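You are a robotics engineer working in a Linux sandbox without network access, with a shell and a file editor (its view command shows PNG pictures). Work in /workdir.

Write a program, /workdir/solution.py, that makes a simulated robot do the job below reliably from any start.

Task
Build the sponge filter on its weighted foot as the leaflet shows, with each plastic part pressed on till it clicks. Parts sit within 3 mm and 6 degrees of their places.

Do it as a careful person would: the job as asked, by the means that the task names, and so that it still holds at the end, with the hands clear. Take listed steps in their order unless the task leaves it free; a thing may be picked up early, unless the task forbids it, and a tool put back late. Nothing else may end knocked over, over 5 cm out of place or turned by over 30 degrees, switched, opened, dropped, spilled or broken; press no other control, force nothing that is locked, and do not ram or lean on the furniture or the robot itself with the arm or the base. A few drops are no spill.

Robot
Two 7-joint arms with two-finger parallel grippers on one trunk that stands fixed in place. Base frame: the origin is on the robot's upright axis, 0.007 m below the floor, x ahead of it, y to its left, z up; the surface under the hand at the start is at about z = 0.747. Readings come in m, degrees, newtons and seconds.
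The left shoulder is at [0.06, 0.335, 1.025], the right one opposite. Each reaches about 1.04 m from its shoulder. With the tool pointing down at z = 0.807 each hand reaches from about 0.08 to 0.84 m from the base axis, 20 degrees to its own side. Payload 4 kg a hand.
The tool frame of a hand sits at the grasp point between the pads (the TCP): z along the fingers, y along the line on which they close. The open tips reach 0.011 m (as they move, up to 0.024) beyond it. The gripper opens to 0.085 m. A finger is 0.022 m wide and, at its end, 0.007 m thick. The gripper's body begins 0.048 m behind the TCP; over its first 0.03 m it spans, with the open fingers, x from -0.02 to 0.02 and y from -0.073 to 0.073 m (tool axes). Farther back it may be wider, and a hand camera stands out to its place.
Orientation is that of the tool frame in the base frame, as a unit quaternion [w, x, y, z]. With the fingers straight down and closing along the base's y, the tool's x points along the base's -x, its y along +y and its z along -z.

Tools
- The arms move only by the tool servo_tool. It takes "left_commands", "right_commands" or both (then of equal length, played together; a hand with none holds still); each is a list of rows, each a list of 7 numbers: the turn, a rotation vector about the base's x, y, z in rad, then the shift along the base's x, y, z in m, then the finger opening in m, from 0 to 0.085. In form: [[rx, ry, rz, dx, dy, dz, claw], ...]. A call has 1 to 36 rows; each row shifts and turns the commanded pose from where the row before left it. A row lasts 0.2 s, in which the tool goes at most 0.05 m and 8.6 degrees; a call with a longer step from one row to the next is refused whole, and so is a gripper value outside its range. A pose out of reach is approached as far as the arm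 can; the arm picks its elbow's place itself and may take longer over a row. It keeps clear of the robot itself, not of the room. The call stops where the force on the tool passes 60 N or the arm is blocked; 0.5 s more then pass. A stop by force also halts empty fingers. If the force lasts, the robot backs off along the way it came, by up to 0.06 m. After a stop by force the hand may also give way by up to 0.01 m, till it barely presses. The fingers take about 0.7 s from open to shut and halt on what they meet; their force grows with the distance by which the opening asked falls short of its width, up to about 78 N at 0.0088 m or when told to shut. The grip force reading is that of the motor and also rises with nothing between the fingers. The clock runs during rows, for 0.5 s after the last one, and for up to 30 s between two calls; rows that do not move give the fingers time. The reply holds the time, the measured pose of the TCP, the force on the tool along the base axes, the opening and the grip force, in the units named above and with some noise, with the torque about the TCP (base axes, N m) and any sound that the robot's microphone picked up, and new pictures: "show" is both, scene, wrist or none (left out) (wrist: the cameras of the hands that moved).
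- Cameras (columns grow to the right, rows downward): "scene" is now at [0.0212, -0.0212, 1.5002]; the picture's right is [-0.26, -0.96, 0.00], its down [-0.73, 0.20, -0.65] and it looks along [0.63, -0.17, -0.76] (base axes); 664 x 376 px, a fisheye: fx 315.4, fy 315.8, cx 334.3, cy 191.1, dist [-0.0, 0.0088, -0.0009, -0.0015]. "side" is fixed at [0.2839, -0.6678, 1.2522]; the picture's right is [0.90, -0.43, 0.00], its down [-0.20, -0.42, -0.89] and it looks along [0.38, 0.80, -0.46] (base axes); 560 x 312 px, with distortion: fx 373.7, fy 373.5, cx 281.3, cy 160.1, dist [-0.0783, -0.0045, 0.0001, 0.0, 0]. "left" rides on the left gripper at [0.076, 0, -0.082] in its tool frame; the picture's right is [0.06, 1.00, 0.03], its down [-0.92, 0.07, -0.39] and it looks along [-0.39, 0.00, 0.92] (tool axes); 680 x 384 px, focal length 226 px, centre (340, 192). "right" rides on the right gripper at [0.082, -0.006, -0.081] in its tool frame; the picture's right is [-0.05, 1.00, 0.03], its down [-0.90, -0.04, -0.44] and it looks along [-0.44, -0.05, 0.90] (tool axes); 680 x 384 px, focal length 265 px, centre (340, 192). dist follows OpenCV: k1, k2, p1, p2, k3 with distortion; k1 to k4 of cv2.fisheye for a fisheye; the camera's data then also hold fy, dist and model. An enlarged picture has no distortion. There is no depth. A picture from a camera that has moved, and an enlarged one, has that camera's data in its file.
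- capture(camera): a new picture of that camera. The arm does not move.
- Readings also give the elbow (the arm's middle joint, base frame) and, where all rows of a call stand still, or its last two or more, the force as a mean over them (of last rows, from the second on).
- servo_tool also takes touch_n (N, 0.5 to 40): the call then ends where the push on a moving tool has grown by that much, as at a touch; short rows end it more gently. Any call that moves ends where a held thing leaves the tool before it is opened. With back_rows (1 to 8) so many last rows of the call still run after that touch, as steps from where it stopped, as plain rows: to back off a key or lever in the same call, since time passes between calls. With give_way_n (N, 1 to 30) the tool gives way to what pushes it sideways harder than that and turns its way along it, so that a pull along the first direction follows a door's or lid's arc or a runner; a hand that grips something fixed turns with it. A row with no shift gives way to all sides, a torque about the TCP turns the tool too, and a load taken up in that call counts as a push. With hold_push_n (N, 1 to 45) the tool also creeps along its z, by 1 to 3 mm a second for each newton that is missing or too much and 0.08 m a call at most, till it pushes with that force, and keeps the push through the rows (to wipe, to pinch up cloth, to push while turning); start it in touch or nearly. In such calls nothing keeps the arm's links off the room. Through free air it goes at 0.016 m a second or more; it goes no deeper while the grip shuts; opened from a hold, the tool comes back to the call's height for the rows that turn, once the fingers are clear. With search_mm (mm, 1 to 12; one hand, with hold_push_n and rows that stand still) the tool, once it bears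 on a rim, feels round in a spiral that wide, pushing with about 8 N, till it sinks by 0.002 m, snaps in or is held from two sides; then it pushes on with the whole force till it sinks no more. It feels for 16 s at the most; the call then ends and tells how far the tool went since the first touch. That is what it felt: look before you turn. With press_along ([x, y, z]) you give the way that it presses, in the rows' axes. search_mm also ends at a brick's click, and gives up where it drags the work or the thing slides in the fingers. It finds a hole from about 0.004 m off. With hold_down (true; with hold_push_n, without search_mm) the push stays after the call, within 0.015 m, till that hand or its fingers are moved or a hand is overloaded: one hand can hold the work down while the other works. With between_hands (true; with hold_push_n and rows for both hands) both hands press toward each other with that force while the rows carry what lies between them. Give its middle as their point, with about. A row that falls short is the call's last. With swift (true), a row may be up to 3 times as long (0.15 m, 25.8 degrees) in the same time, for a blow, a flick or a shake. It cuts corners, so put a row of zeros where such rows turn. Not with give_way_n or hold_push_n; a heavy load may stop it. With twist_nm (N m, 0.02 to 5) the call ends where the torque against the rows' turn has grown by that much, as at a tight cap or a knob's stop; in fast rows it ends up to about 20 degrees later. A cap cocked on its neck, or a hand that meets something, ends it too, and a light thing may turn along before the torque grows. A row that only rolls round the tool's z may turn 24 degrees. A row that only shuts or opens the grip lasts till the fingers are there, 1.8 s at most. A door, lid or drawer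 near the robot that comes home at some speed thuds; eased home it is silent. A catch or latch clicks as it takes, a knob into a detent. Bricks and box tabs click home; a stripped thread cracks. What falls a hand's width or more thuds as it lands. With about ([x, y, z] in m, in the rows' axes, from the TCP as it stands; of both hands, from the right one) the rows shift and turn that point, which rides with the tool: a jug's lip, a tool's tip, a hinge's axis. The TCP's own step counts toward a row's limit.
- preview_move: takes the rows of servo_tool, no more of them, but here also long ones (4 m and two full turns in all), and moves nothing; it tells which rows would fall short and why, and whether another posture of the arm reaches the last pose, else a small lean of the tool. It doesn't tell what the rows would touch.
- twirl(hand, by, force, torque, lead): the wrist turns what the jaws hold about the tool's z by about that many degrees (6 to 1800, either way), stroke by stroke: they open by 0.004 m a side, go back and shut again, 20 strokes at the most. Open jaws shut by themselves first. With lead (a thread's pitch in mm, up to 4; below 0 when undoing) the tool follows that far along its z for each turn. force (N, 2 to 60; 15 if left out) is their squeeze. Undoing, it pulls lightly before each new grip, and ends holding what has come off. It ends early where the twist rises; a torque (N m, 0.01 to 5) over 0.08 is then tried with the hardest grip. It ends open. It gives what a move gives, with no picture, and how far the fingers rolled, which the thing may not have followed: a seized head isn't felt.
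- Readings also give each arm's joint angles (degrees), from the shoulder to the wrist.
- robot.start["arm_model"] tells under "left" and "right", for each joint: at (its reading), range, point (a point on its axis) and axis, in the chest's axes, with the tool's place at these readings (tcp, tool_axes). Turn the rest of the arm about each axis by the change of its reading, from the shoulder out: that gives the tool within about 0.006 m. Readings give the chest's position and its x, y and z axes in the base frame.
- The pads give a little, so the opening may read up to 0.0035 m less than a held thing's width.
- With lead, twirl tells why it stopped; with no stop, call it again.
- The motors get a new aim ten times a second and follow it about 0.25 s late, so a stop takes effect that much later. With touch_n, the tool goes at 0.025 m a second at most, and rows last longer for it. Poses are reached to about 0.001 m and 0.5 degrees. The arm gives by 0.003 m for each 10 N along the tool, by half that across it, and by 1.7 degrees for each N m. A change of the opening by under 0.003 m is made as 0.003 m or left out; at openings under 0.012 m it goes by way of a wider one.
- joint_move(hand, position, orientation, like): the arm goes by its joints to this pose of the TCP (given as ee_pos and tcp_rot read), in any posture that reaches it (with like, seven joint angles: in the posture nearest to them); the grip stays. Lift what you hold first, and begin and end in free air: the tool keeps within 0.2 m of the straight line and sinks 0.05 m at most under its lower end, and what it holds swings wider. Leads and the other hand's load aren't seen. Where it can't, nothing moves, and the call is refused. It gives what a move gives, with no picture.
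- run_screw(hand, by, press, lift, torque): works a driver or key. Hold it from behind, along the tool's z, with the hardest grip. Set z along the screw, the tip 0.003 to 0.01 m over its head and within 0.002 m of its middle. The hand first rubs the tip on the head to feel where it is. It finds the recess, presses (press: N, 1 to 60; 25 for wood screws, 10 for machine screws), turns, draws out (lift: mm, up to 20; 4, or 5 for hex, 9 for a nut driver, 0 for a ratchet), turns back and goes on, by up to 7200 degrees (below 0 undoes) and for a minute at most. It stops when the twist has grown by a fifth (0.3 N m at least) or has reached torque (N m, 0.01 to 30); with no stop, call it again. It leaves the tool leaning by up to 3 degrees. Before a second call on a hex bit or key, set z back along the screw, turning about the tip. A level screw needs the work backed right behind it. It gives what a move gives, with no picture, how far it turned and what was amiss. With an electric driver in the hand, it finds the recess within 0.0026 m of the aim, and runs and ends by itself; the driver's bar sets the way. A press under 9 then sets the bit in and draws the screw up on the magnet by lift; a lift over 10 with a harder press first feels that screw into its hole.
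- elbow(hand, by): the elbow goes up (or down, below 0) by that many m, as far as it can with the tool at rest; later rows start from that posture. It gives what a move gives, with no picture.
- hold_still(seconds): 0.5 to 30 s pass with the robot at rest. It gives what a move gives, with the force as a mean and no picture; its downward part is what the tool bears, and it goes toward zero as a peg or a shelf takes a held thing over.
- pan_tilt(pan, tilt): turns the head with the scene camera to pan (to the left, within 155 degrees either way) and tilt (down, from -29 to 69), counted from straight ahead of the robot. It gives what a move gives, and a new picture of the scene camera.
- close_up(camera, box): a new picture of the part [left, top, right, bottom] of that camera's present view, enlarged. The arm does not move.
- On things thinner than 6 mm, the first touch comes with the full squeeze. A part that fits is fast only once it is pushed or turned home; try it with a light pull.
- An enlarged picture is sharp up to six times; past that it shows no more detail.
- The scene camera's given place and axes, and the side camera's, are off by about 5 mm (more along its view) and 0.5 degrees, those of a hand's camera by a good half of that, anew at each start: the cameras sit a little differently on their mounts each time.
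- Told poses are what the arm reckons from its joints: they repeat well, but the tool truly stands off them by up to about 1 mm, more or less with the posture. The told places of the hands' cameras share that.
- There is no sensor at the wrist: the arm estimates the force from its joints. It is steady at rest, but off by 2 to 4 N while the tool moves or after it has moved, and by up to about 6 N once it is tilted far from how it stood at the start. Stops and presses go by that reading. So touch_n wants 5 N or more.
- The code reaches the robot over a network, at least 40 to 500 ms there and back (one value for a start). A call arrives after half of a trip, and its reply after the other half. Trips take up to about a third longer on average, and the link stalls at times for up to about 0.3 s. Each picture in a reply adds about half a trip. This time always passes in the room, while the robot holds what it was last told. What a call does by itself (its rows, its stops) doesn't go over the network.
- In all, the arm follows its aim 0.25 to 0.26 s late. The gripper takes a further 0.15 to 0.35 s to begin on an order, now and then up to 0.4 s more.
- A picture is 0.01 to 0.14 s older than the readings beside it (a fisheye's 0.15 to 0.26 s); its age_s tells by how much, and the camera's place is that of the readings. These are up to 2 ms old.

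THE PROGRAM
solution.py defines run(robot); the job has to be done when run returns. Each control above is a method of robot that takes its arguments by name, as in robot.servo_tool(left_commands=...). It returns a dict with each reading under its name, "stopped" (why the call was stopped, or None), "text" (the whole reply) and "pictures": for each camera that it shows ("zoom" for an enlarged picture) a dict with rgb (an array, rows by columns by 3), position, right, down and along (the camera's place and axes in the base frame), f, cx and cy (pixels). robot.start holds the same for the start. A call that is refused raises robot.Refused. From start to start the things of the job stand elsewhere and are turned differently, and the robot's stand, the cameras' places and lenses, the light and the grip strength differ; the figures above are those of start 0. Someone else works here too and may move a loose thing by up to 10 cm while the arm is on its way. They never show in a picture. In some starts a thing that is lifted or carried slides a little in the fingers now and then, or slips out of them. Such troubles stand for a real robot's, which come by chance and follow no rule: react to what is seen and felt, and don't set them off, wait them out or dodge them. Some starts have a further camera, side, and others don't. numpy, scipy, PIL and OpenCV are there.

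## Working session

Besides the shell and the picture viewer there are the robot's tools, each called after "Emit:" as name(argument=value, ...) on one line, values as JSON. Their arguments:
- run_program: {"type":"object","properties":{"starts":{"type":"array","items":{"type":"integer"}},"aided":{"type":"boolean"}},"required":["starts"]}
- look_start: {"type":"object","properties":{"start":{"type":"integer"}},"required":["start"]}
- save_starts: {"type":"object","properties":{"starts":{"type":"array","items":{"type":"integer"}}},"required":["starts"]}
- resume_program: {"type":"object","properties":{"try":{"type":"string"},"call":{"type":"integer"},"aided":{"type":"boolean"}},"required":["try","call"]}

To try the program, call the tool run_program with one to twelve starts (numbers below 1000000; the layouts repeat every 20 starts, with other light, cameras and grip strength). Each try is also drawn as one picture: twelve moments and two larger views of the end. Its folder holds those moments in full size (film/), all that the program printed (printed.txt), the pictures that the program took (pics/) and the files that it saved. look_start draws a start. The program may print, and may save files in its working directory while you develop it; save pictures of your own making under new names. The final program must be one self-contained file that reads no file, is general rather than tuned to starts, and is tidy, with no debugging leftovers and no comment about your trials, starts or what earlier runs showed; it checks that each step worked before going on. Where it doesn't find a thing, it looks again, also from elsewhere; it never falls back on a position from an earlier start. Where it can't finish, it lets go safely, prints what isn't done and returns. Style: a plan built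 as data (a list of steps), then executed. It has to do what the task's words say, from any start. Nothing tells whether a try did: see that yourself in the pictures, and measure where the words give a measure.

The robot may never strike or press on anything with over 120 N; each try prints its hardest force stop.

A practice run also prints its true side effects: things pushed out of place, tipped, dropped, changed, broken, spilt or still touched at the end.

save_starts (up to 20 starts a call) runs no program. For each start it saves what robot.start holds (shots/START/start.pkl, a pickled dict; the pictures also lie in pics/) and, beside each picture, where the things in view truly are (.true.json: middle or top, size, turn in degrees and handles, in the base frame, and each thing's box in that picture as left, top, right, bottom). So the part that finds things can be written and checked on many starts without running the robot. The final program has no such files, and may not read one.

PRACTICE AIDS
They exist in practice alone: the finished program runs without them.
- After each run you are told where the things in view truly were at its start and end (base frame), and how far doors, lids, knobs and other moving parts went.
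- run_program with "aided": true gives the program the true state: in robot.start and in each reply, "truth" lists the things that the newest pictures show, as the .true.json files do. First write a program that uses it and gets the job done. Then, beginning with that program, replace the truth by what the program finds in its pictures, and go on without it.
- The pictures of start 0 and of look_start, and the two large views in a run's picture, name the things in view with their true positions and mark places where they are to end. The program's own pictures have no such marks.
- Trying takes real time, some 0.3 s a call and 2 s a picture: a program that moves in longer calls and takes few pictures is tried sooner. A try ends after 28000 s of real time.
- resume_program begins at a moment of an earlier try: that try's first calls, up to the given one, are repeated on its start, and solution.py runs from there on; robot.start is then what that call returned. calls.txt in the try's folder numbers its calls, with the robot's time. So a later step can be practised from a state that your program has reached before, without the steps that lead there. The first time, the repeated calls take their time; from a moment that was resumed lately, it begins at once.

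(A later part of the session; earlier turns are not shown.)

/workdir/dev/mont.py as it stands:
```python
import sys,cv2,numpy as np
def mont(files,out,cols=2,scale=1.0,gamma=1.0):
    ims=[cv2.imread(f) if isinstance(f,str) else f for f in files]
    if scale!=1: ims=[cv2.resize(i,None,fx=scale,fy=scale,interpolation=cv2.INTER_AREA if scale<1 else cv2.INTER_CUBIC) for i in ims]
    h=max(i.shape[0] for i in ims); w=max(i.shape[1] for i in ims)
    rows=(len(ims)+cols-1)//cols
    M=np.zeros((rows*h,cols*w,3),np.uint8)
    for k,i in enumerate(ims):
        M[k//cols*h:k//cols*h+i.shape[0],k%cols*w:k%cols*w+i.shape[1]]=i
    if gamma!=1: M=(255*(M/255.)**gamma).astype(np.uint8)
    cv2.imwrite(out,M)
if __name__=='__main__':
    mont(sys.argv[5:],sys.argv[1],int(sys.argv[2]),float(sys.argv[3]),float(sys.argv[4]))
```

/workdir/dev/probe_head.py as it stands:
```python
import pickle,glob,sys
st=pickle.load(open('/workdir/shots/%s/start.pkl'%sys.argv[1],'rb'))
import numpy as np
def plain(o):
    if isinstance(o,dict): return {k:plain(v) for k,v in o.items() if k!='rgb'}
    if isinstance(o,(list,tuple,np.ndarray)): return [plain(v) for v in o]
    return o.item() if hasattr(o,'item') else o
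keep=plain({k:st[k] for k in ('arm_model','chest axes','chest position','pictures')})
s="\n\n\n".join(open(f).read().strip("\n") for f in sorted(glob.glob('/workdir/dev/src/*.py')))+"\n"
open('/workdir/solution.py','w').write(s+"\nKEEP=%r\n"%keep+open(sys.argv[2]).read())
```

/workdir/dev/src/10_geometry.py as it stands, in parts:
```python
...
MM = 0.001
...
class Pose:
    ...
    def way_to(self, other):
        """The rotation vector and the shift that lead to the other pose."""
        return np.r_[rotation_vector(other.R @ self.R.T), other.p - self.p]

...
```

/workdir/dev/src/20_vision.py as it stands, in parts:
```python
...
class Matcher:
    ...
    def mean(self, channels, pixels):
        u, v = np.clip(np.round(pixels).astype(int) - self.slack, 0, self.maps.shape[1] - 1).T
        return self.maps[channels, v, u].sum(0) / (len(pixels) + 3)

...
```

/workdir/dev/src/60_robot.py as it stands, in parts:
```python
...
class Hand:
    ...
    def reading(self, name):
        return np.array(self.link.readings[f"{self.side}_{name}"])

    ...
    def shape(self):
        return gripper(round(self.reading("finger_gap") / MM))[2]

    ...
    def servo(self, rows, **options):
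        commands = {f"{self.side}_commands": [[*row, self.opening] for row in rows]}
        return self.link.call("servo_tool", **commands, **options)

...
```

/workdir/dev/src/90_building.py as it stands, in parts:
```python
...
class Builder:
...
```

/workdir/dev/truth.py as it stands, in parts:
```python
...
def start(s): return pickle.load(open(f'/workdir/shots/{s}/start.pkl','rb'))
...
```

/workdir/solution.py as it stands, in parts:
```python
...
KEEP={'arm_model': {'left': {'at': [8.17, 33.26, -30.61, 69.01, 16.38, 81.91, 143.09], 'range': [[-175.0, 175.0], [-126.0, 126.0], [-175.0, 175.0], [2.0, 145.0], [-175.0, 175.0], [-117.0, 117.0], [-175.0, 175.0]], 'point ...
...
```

Emit:
resume_program(try="020_start5", call=694, aided=true)

```text
start 5: the program ran to its end; ended at 947 s after 14 calls; force stops 0; side effects: sf elbow is still touched; picture: runs/021_start5/film.png
truly, at the start (base frame, m): weighted filter foot middle [0.676, -0.086, 0.747], turned 21.0 degrees; ceramic ring middle [0.628, 0.18, 0.752], turned 38.0 degrees; coarse sponge middle [0.857, 0.219, 0.76], turned -74.0 degrees; fine sponge middle [0.724, 0.161, 0.756], turned 2.0 degrees; air stone middle [0.736, -0.353, 0.748], turned -155.0 degrees; slotted core middle [0.744, -0.265, 0.792], turned 29.0 degrees; sponge cap middle [0.606, -0.311, 0.763], turned 54.0 degrees; lift tube middle [0.753, -0.179, 0.752], turned -171.0 degrees; outlet spout middle [0.676, -0.266, 0.754], turned 120.0 degrees; air inlet middle [0.577, -0.151, 0.741], turned -109.0 degrees; tube board middle [0.659, -0.247, 0.741], turned -85.0 degrees; teal t-shirt middle [0.687, -0.538, 0.768], its own corners (two of the hem, then the upper outer ends) [[0.7, -0.602, 0.734], [0.663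, -0.543, 0.734], [0.719, -0.437, 0.734], [0.731, -0.522, 0.734]], the middle of its top edge [0.712, -0.527, 0.809], 17% lying open; sponge board middle [0.75, 0.194, 0.737], turned -116.0 degrees
truly, at the end (base frame, m): weighted filter foot middle [0.676, -0.086, 0.747], turned 21.0 degrees; ceramic ring middle [0.677, -0.086, 0.759], turned -18.0 degrees; coarse sponge middle [0.676, -0.086, 0.787], turned -90.0 degrees; fine sponge middle [0.728, 0.244, 0.756], turned -5.0 degrees; air stone middle [0.677, -0.085, 0.846], turned -173.0 degrees; slotted core middle [0.676, -0.086, 0.799], turned 77.0 degrees; sponge cap middle [0.676, -0.086, 0.855], turned 45.0 degrees; lift tube middle [0.677, -0.086, 0.894], turned -146.0 degrees; outlet spout middle [0.673, -0.08, 0.932], turned 120.0 degrees; air inlet middle [0.577, -0.151, 0.741], turned -109.0 degrees; tube board middle [0.659, -0.247, 0.741], turned -85.0 degrees; sponge board middle [0.751, 0.195, 0.737], turned -116.0 degrees; sponge filter leaflet middle [0.978, -0.009, 0.865], turned -98.0 degrees
[665.8 -96.4 911.6] [-1.3  1.7 -0.9] [(' foot', 0.747, 0), ('e cap', 0.855, 0), (' tube', 0.894, 180), ('spout', 0.932, 0)]
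[{'name': 'lift tube', 'centre': [0.676, -0.086, 0.894], 'size': [0.02, 0.02, 0.056], 'yaw': -146.0, 'tilt': 180, 'foot_top_z': [0.866, 0.922]}, {'name': 'outlet spout', 'centre': [0.673, -0.08, 0.932], 'size': [0.042, 0.027, 0.04], 'yaw': 120.0, 'tilt': 0, 'foot_top_z': [0.912, 0.952]}]
None None
[665.6 -96.8 916.7] [-2.6  1.8 -3.9] [(' foot', 0.747, 0), ('e cap', 0.855, 0), (' tube', 0.894, 180), ('spout', 0.937, 0)]
None None
[665.9 -96.9 923.3] [-1.5  2.1 -3. ] [(' foot', 0.747, 0), ('e cap', 0.855, 0), (' tube', 0.894, 180), ('spout', 0.944, 0)]
None None
[666.  -96.8 928.8] [-1.4  1.5 -0.8] [(' foot', 0.747, 0), ('e cap', 0.855, 0), (' tube', 0.894, 180), ('spout', 0.949, 0)]
None None [-0.8  1.4 -2. ]
None None [-1.2  2.9 -1.5]
None None [-1.2  3.1 -0.4]
None None [-3.3  1.8  8.5]
None None [-5.4  0.6 15.5]
[666.5 -96.  911.7] [-5.4  0.6 15.5] [(' foot', 0.747, 0), ('e cap', 0.855, 0), (' tube', 0.894, 180), ('spout', 0.932, 1)]
```

```bash
cd /workdir && ls runs/020_start5/ | grep -i tube; ls runs/020_start9 | grep -i tube; ls runs/020_start2 | grep -i tube; ls runs/020_start5/pics | wc -l; ls runs/020_start5/pics | tail -3; grep -E ' 81[34]\.' runs/020_start5/calls.txt;  grep -E ' 80[45]\.' runs/020_start9/calls.txt
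```

```text
d058_meas_lift_tube.jpg
d063_at_lift_tube.jpg
d064_at_lift_tube.jpg
d065_at_lift_tube.jpg
d067_meas_lift_tube.jpg
d072_at_lift_tube.jpg
d073_at_lift_tube.jpg
d074_at_lift_tube.jpg
d080_meas_lift_tube.jpg
d085_at_lift_tube.jpg
d086_at_lift_tube.jpg
d087_at_lift_tube.jpg
978
994_zoom.png
995_zoom.json
995_zoom.png
610 813.7 s servo_tool
611 813.9 s capture
612 814.2 s capture
613 814.3 s close_up
614 814.6 s close_up
615 814.9 s capture
665 804.1 s servo_tool
666 804.2 s capture
667 804.4 s capture
668 804.5 s close_up
669 804.8 s close_up
670 805.1 s capture
671 805.3 s capture
672 805.4 s close_up
673 805.5 s close_up
```

```bash
cd /workdir && ls runs/020_start5/pics/ | grep -E '^(56|57|58|61)[0-9]_zoom.png' | tr '\n' ' '; echo;  ls runs/020_start9/pics/ | grep -E '^(61|62|63|67)[0-9]_zoom.png' | tr '\n' ' '; python3 dev/mont.py v/a.png 1 0.9 1 runs/020_start5/d063*.jpg runs/020_start9/d072*.jpg runs/020_start2/d085*.jpg
```

```text
568_zoom.png 569_zoom.png 572_zoom.png 573_zoom.png 580_zoom.png 581_zoom.png 582_zoom.png 585_zoom.png 589_zoom.png 613_zoom.png 614_zoom.png 616_zoom.png 619_zoom.png 
620_zoom.png 621_zoom.png 624_zoom.png 625_zoom.png 631_zoom.png 632_zoom.png 633_zoom.png 637_zoom.png 671_zoom.png 672_zoom.png 676_zoom.png 679_zoom.png 
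```

View /workdir/v/a.png

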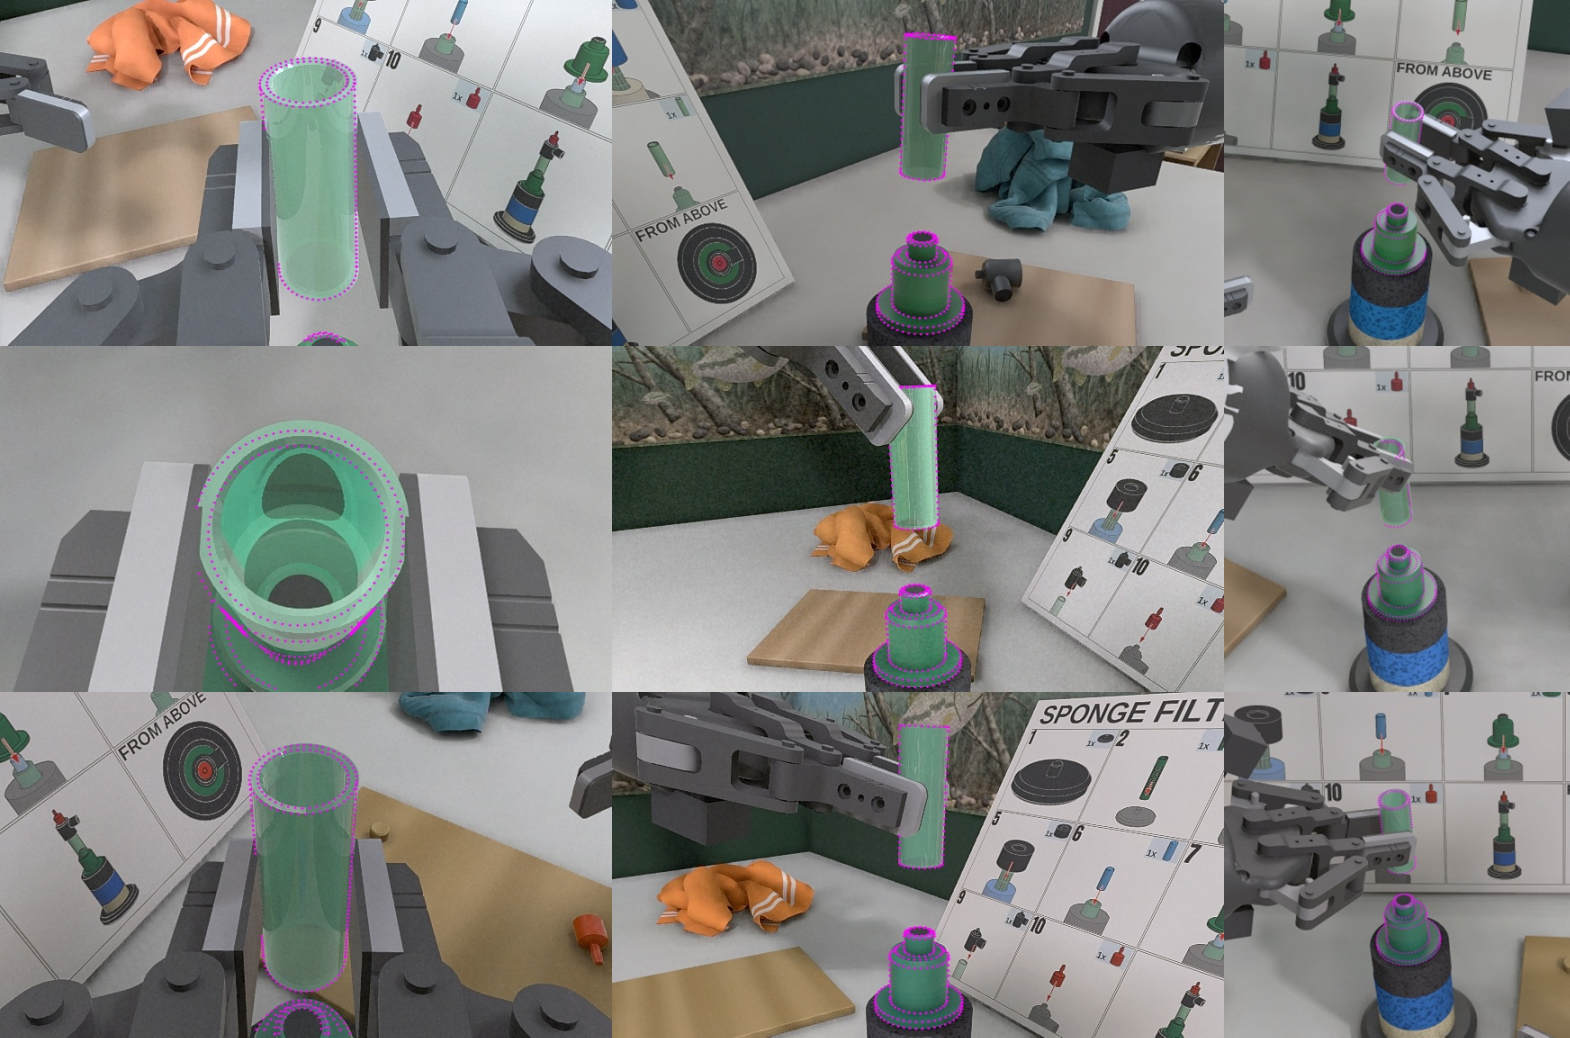

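```bash
cd /workdir && python3 - <<'E'
import cv2,glob,numpy as np,re
def rawfor(run,tag):
    t=[float(l.split()[0]) for l in open(f'runs/{run}/log.txt') if l.rstrip().endswith(tag)][0]
    ov=cv2.imread(glob.glob(f'runs/{run}/{tag}*')[0]); out=[]
    fs=sorted(glob.glob(f'runs/{run}/pics/*_zoom.png'))
    small=[(f,cv2.imread(f)) for f in fs]; small=[(f,cv2.resize((255*(i/255.)**.7).astype('uint8'),(34,19),interpolation=cv2.INTER_AREA).astype(int)) for f,i in small]
    w=(ov.shape[1]-384)//2
    for k in range(2):
        a=cv2.resize(ov[:,k*w:(k+1)*w],(34,19),interpolation=cv2.INTER_AREA); out.append(min(small,key=lambda s:abs(s[1]-a).mean())[0])
    return out
rows=[]
for run,tag,boxes in (('020_start5','d063',((342,90),(352,305),(350,45),(345,190))),('020_start2','d085',((337,95),(340,305),(345,45),(342,187)))):
    fs=rawfor(run,tag); print(fs); ims=[cv2.imread(f) for f in fs]
    rows.append(np.hstack([cv2.resize(cv2.getRectSubPix(ims[k//2],(130,130) if k<2 else (76,76),c),(390,390),interpolation=cv2.INTER_CUBIC) for k,c in enumerate(boxes)]))
cv2.imwrite('v/a.png',np.vstack(rows))
E
```

```text
['runs/020_start5/pics/585_zoom.png', 'runs/020_start5/pics/619_zoom.png']
['runs/020_start2/pics/757_zoom.png', 'runs/020_start2/pics/760_zoom.png']
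```

View /workdir/v/a.png

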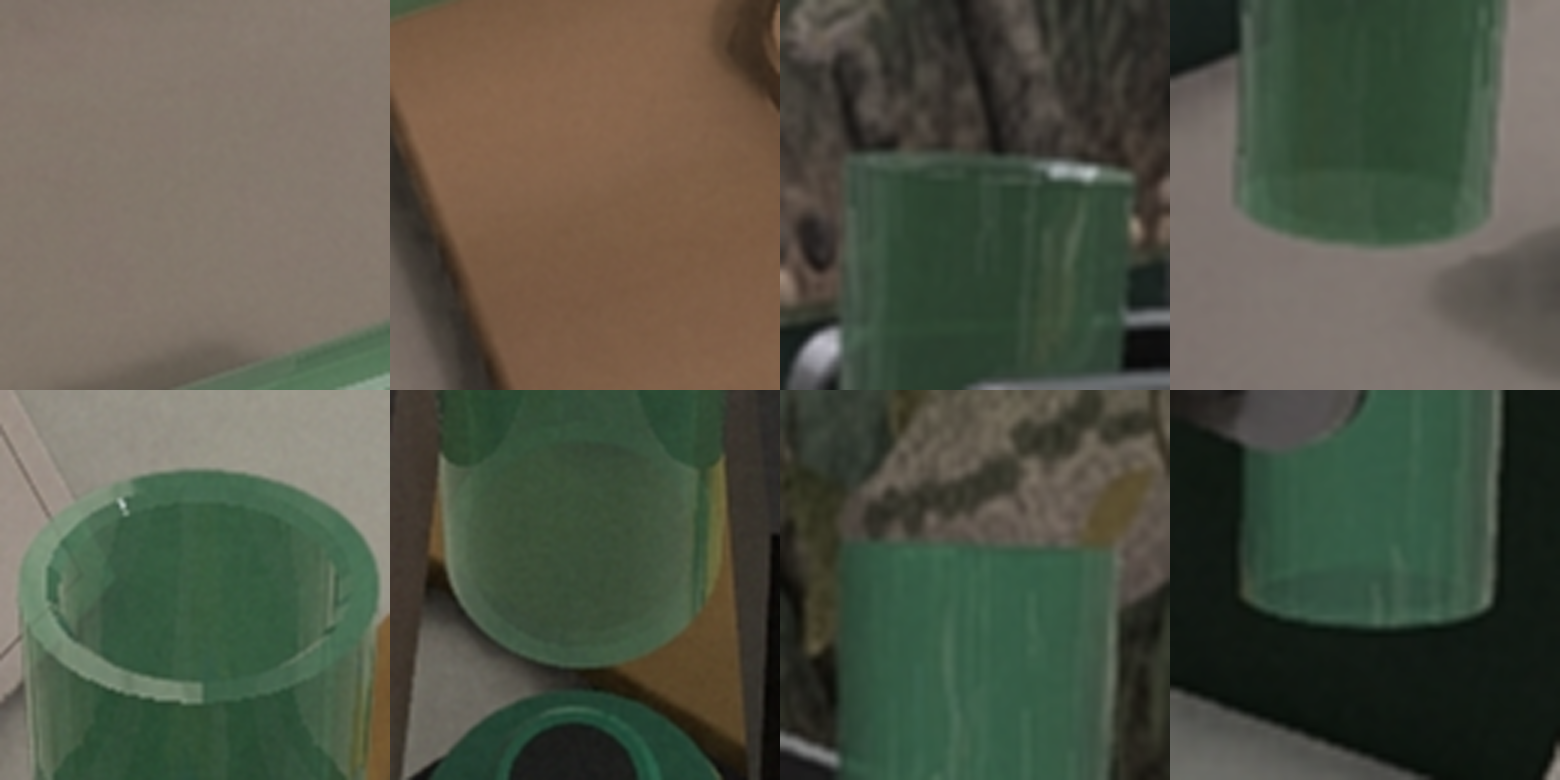

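```bash
cd /workdir && python3 - <<'E'
import cv2,glob,numpy as np
a=cv2.imread('runs/020_start5/pics/616_zoom.png'); fs=sorted(f for f in glob.glob('runs/020_start5/pics/*_zoom.png') if 575<int(f.split('/')[-1].split('_')[0])<640 and len(f.split('/')[-1])==12); print([f[-12:-9] for f in fs])
ims=[cv2.putText(cv2.resize(cv2.imread(f),(200,113)),f[-12:-9],(2,14),0,.5,(0,0,255)) for f in fs]; ims+=[ims[0]*0]*(-len(ims)%7)
cv2.imwrite('v/a.png',np.vstack([np.hstack(ims[i:i+7]) for i in range(0,len(ims),7)]))
E
```

```text
['580', '581', '582', '585', '589', '595', '599', '613', '614', '616', '619', '620', '624', '627', '628']
```

View /workdir/v/a.png

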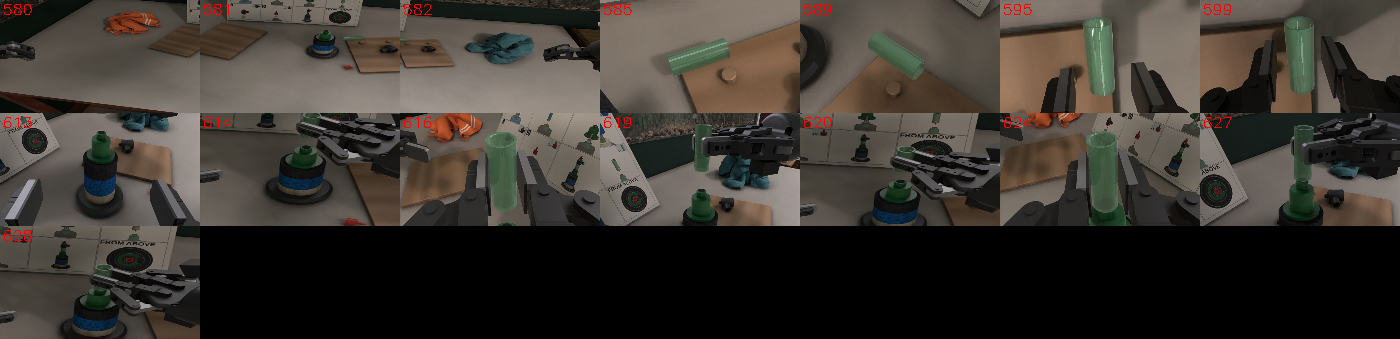

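```bash
cd /workdir
python3 - <<'E'
import cv2,glob,numpy as np
def crop(f,c,n=130): return cv2.resize(cv2.getRectSubPix((255*(cv2.imread(f)/255.)**.7).astype('uint8'),(n,n),c),(390,390),interpolation=cv2.INTER_CUBIC)
a='runs/020_start5/pics/%d_zoom.png'; b='runs/020_start2/pics/%d_zoom.png'
print([f[-12:-9] for f in sorted(glob.glob('runs/020_start2/pics/7[2-6]?_zoom.png'))])
r1=np.hstack([crop(a%595,(335,90)),crop(a%599,(340,85)),crop(a%616,(342,90)),crop(a%616,(352,305))])
fs=[f for f in sorted(glob.glob('runs/020_start2/pics/7[2-6]?_zoom.png')) if int(f[-12:-9])<754][-2:]
r2=np.hstack([crop(fs[0],(337,90)),crop(fs[1],(337,90)),crop(b%757,(337,95)),crop(b%757,(340,305))])
cv2.imwrite('v/a.png',np.vstack([r1,r2]))
E
```

```text
['722', '723', '724', '728', '732', '737', '741', '754', '755', '757', '760', '761', '765', '768', '769']
```

View /workdir/v/a.png

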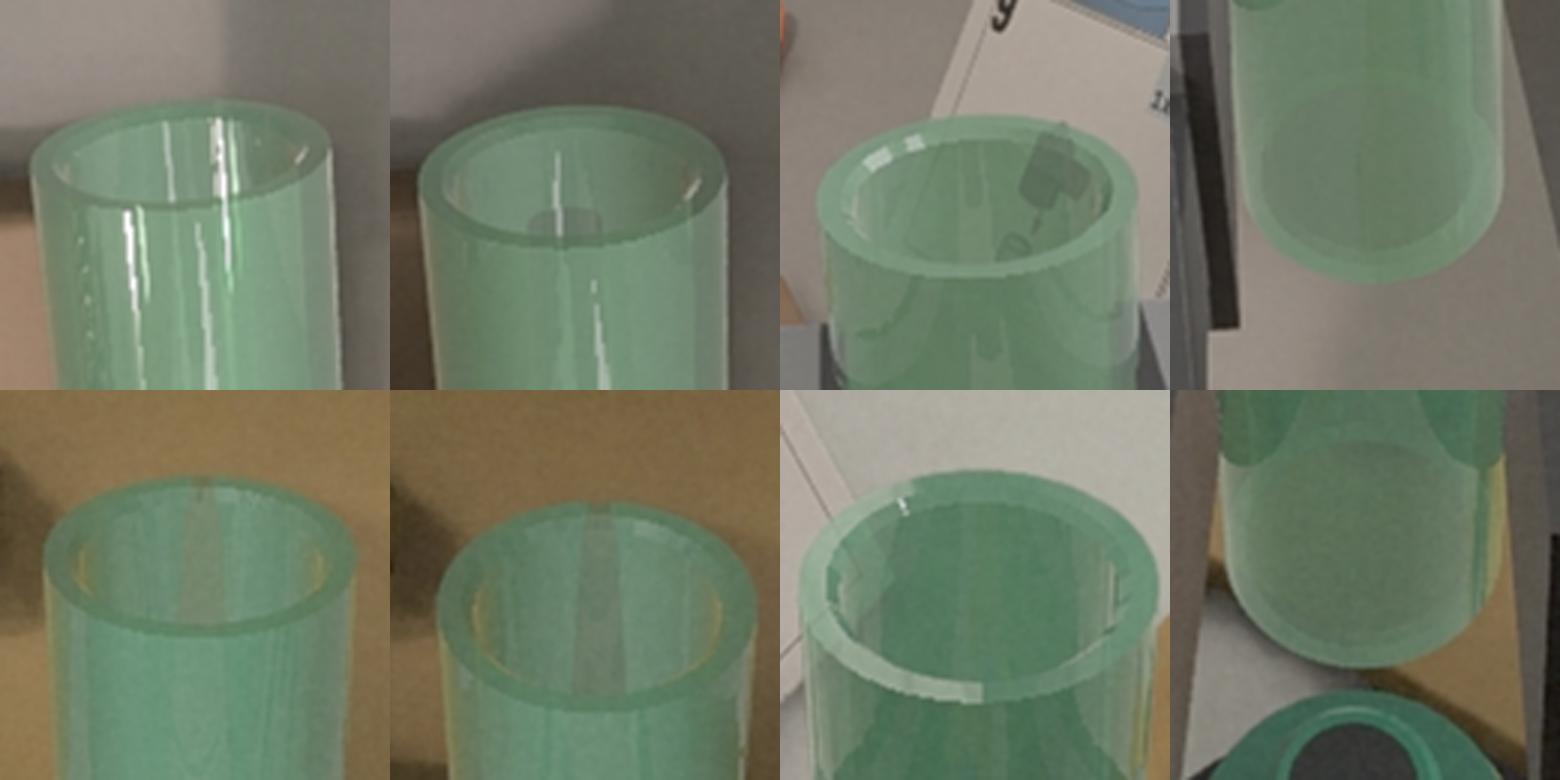

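```bash
cd /workdir && for s in 2 9 5; do echo start $s; python3 - $s <<'E'
import sys,re
seq=[];snap=False
for l in open('/workdir/runs/020_start%s/log.txt'%sys.argv[1]):
    if '=====' in l: name=l.split('=====')[1].strip(); n=0
    if 'snap' in l: seq.append('SNAP')
    if ' pr ' in l:
        v=[list(map(float,x.split())) for x in re.findall(r'\[([^\]]*)\]',l)]; seq.append('%.1f/%.0f'%(-v[0][2],v[2][2]))
    if 'pressed' in l:
        n+=1
        if name.split()[-1] in('core','tube','spout','inlet','cap') and ('SNAP' in seq or (n==2 and sys.argv[1]=='5')): print(name,' '.join(seq[-14:]))
        seq=[]
E
done
```

```text
start 2
slotted core 3.3/-2 3.6/2 3.7/4 3.7/9 3.8/10 3.8/13 3.9/16 3.9/22 4.0/26 4.0/31 SNAP 5.0/2 5.0/3
sponge cap 11.6/-0 16.5/1 19.1/0 20.6/3 20.7/5 20.7/8 20.7/9 20.8/13 20.8/16 20.9/21 21.0/25 SNAP 21.8/28 21.8/3
lift tube 2.3/-0 3.2/3 3.4/6 3.3/8 3.4/9 3.4/13 3.4/17 3.5/20 3.5/24 3.8/27 3.8/31 SNAP 4.6/34 4.6/-0
outlet spout 3.0/2 3.1/5 3.1/8 3.0/9 3.1/12 3.0/17 3.2/20 3.3/24 3.5/28 3.5/30 3.6/33 SNAP 4.2/2 4.2/2
start 9
slotted core 2.6/2 5.0/3 5.1/7 5.2/11 5.1/11 5.1/14 5.2/18 5.3/21 SNAP 5.9/24 5.8/2
sponge cap 8.0/0 11.1/1 14.6/1 18.3/1 20.2/1 20.4/4 20.4/7 20.5/8 20.5/10 20.6/15 20.7/20 SNAP 21.7/21 21.7/1
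lift tube 3.1/4 3.2/4 3.1/5 3.4/8 3.1/10 3.3/12 3.4/15 3.5/18 3.5/19 3.5/21 3.6/24 SNAP 4.3/23 4.2/2
outlet spout 2.1/1 3.8/1 4.0/4 SNAP 4.6/8 4.6/1
air inlet 0.1/4 0.2/6 -0.0/11 -0.0/11 -0.0/14 0.2/18 0.2/22 0.2/26 0.4/30 0.5/35 SNAP 1.6/2 1.6/2
start 5
slotted core 1.8/-0 4.3/-2 4.4/3 4.5/6 4.3/6 4.6/9 SNAP 5.5/12 5.5/-2
sponge cap 9.4/1 12.0/1 16.7/2 19.3/2 19.6/6 19.6/8 19.7/12 19.6/12 19.7/16 19.8/19 19.8/23 SNAP 21.0/26 21.0/4
lift tube 2.3/-1 3.6/0 3.6/6 3.6/8 3.7/8 3.8/12 3.8/14 4.0/18 SNAP 4.6/21 4.5/0
outlet spout 3.8/0 3.7/5 3.8/9 3.8/8 3.9/13 4.1/16 4.2/18 4.2/22 4.3/28 4.3/31 4.5/34 4.5/38 4.9/3 4.9/3
```

```bash
cd /workdir && cat > /tmp/p1.py <<'E'
np.set_printoptions(precision=1, suppress=True, linewidth=200)
def run(robot):
    for k,v in KEEP.items(): robot.start[k]=v
    b=Builder(robot); h=b.hands[1]; h.opening=0; s=h.pose
    give=h.arm.give(h.joints,np.array([.676,-.086,.912])-s.p)
    def show(t,r): w=s.way_to(h.pose); print(t,r['time'],w[3:]/MM,np.degrees(w[:3]),h.reading('contact_force'),str(r['stopped'])[11:85],r.get('heard')); return w
    for top in (52,60,68):
        r=h.servo([give*10]*2); show(20,r)
        r=h.servo([give*(top-20)/4]*4+[give*0]*4); show(top,r)
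        if not r['stopped']: r=h.servo([-give*top/3]*3); show(0,r)
        if b.link.clicks: break
E
python3 dev/probe_head.py 5 /tmp/p1.py
```

```text
(no output)
```

Emit:
resume_program(try="020_start5", call=694, aided=true)

```text
start 5: the program ran to its end; ended at 948 s after 6 calls; force stops 0; side effects: sf elbow is still touched; picture: runs/022_start5/film.png
truly, at the start (base frame, m): weighted filter foot middle [0.676, -0.086, 0.747], turned 21.0 degrees; ceramic ring middle [0.628, 0.18, 0.752], turned 38.0 degrees; coarse sponge middle [0.857, 0.219, 0.76], turned -74.0 degrees; fine sponge middle [0.724, 0.161, 0.756], turned 2.0 degrees; air stone middle [0.736, -0.353, 0.748], turned -155.0 degrees; slotted core middle [0.744, -0.265, 0.792], turned 29.0 degrees; sponge cap middle [0.606, -0.311, 0.763], turned 54.0 degrees; lift tube middle [0.753, -0.179, 0.752], turned -171.0 degrees; outlet spout middle [0.676, -0.266, 0.754], turned 120.0 degrees; air inlet middle [0.577, -0.151, 0.741], turned -109.0 degrees; tube board middle [0.659, -0.247, 0.741], turned -85.0 degrees; teal t-shirt middle [0.687, -0.538, 0.768], its own corners (two of the hem, then the upper outer ends) [[0.7, -0.602, 0.734], [0.663, -0.543, 0.734], [0.719, -0.437, 0.734], [0.731, -0.522, 0.734]], the middle of its top edge [0.712, -0.527, 0.809], 17% lying open; sponge board middle [0.75, 0.194, 0.737], turned -116.0 degrees
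truly, at the end (base frame, m): weighted filter foot middle [0.676, -0.086, 0.747], turned 21.0 degrees; ceramic ring middle [0.677, -0.086, 0.759], turned -18.0 degrees; coarse sponge middle [0.676, -0.086, 0.787], turned -90.0 degrees; fine sponge middle [0.728, 0.244, 0.756], turned -5.0 degrees; slotted core middle [0.676, -0.086, 0.799], turned 77.0 degrees; sponge cap middle [0.676, -0.086, 0.855], turned 45.0 degrees; lift tube middle [0.676, -0.086, 0.894], turned -146.0 degrees; outlet spout middle [0.674, -0.08, 0.932], turned 120.0 degrees; air inlet middle [0.577, -0.151, 0.741], turned -109.0 degrees; tube board middle [0.659, -0.247, 0.741], turned -85.0 degrees; sponge board middle [0.751, 0.195, 0.737], turned -116.0 degrees; sponge filter leaflet middle [0.978, -0.009, 0.865], turned -98.0 degrees
20 937.7 [-0.1 -0.2  0. ] [0.2 0.2 0. ] [-1.6  1.1 18.9]  None
52 940.4 [ 1.1  0.2 -1.1] [ 1.3 -0.5  0.3] [-4.2  2.1  2.7] row 8 (right hand): the arm was blocked; the commanded pose is now the mea None
20 941.4 [ 0.7  0.  -1.2] [ 1.4 -0.7  0.2] [-2.8  1.7 20. ]  None
60 944.1 [ 1.2  0.2 -2. ] [ 3.1 -1.4  0.1] [-2.9  2.9  0.2] row 8 (right hand): the arm was blocked; the commanded pose is now the mea None
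20 945.1 [ 1.   0.1 -2.1] [ 3.2 -1.5  0.2] [-3.8  0.6 19.2]  None
68 947.8 [ 1.2  0.7 -3.2] [ 5.7 -2.2  0.1] [-2.1  3.2  0.5] row 8 (right hand): the arm was blocked; the commanded pose is now the mea None
```

```bash
cd /workdir; ls dev dev/src runs | head -120; wc -l dev/src/*
```

```text
dev:
L
base.py
build.sh
col.pkl
data.py
debug.py
dv.py
e1.py
e2.py
e3.py
ed.py
fake.py
fix.pkl
mont.py
pads.py
poses.pkl
probe_head.py
shapes.py
src
src_old
truth.py
truth.txt
tune.py

dev/src:
10_geometry.py
20_vision.py
30_things.py
40_finding.py
50_scene.py
60_robot.py
70_grasping.py
80_surveying.py
90_building.py

runs:
002_start0
003_start0
005_start1
005_start4
006_start0
006_start4
007_start1
007_start11
007_start12
007_start14
007_start16
007_start18
007_start19
007_start2
007_start3
007_start5
007_start7
007_start8
008_start3
009_start0
009_start2
009_start3
009_start7
010_start0
010_start2
011_start2
012_start2
013_start2
014_start2
015_start2
016_start2
017_start2
017_start3
017_start7
017_start9
018_start3
019_start3
020_start0
020_start2
020_start3
020_start5
020_start7
020_start9
021_start5
022_start5
  218 dev/src/10_geometry.py
  269 dev/src/20_vision.py
  123 dev/src/30_things.py
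  210 dev/src/40_finding.py
  134 dev/src/50_scene.py
  433 dev/src/60_robot.py
  107 dev/src/70_grasping.py
  201 dev/src/80_surveying.py
  229 dev/src/90_building.py
 1924 total
```

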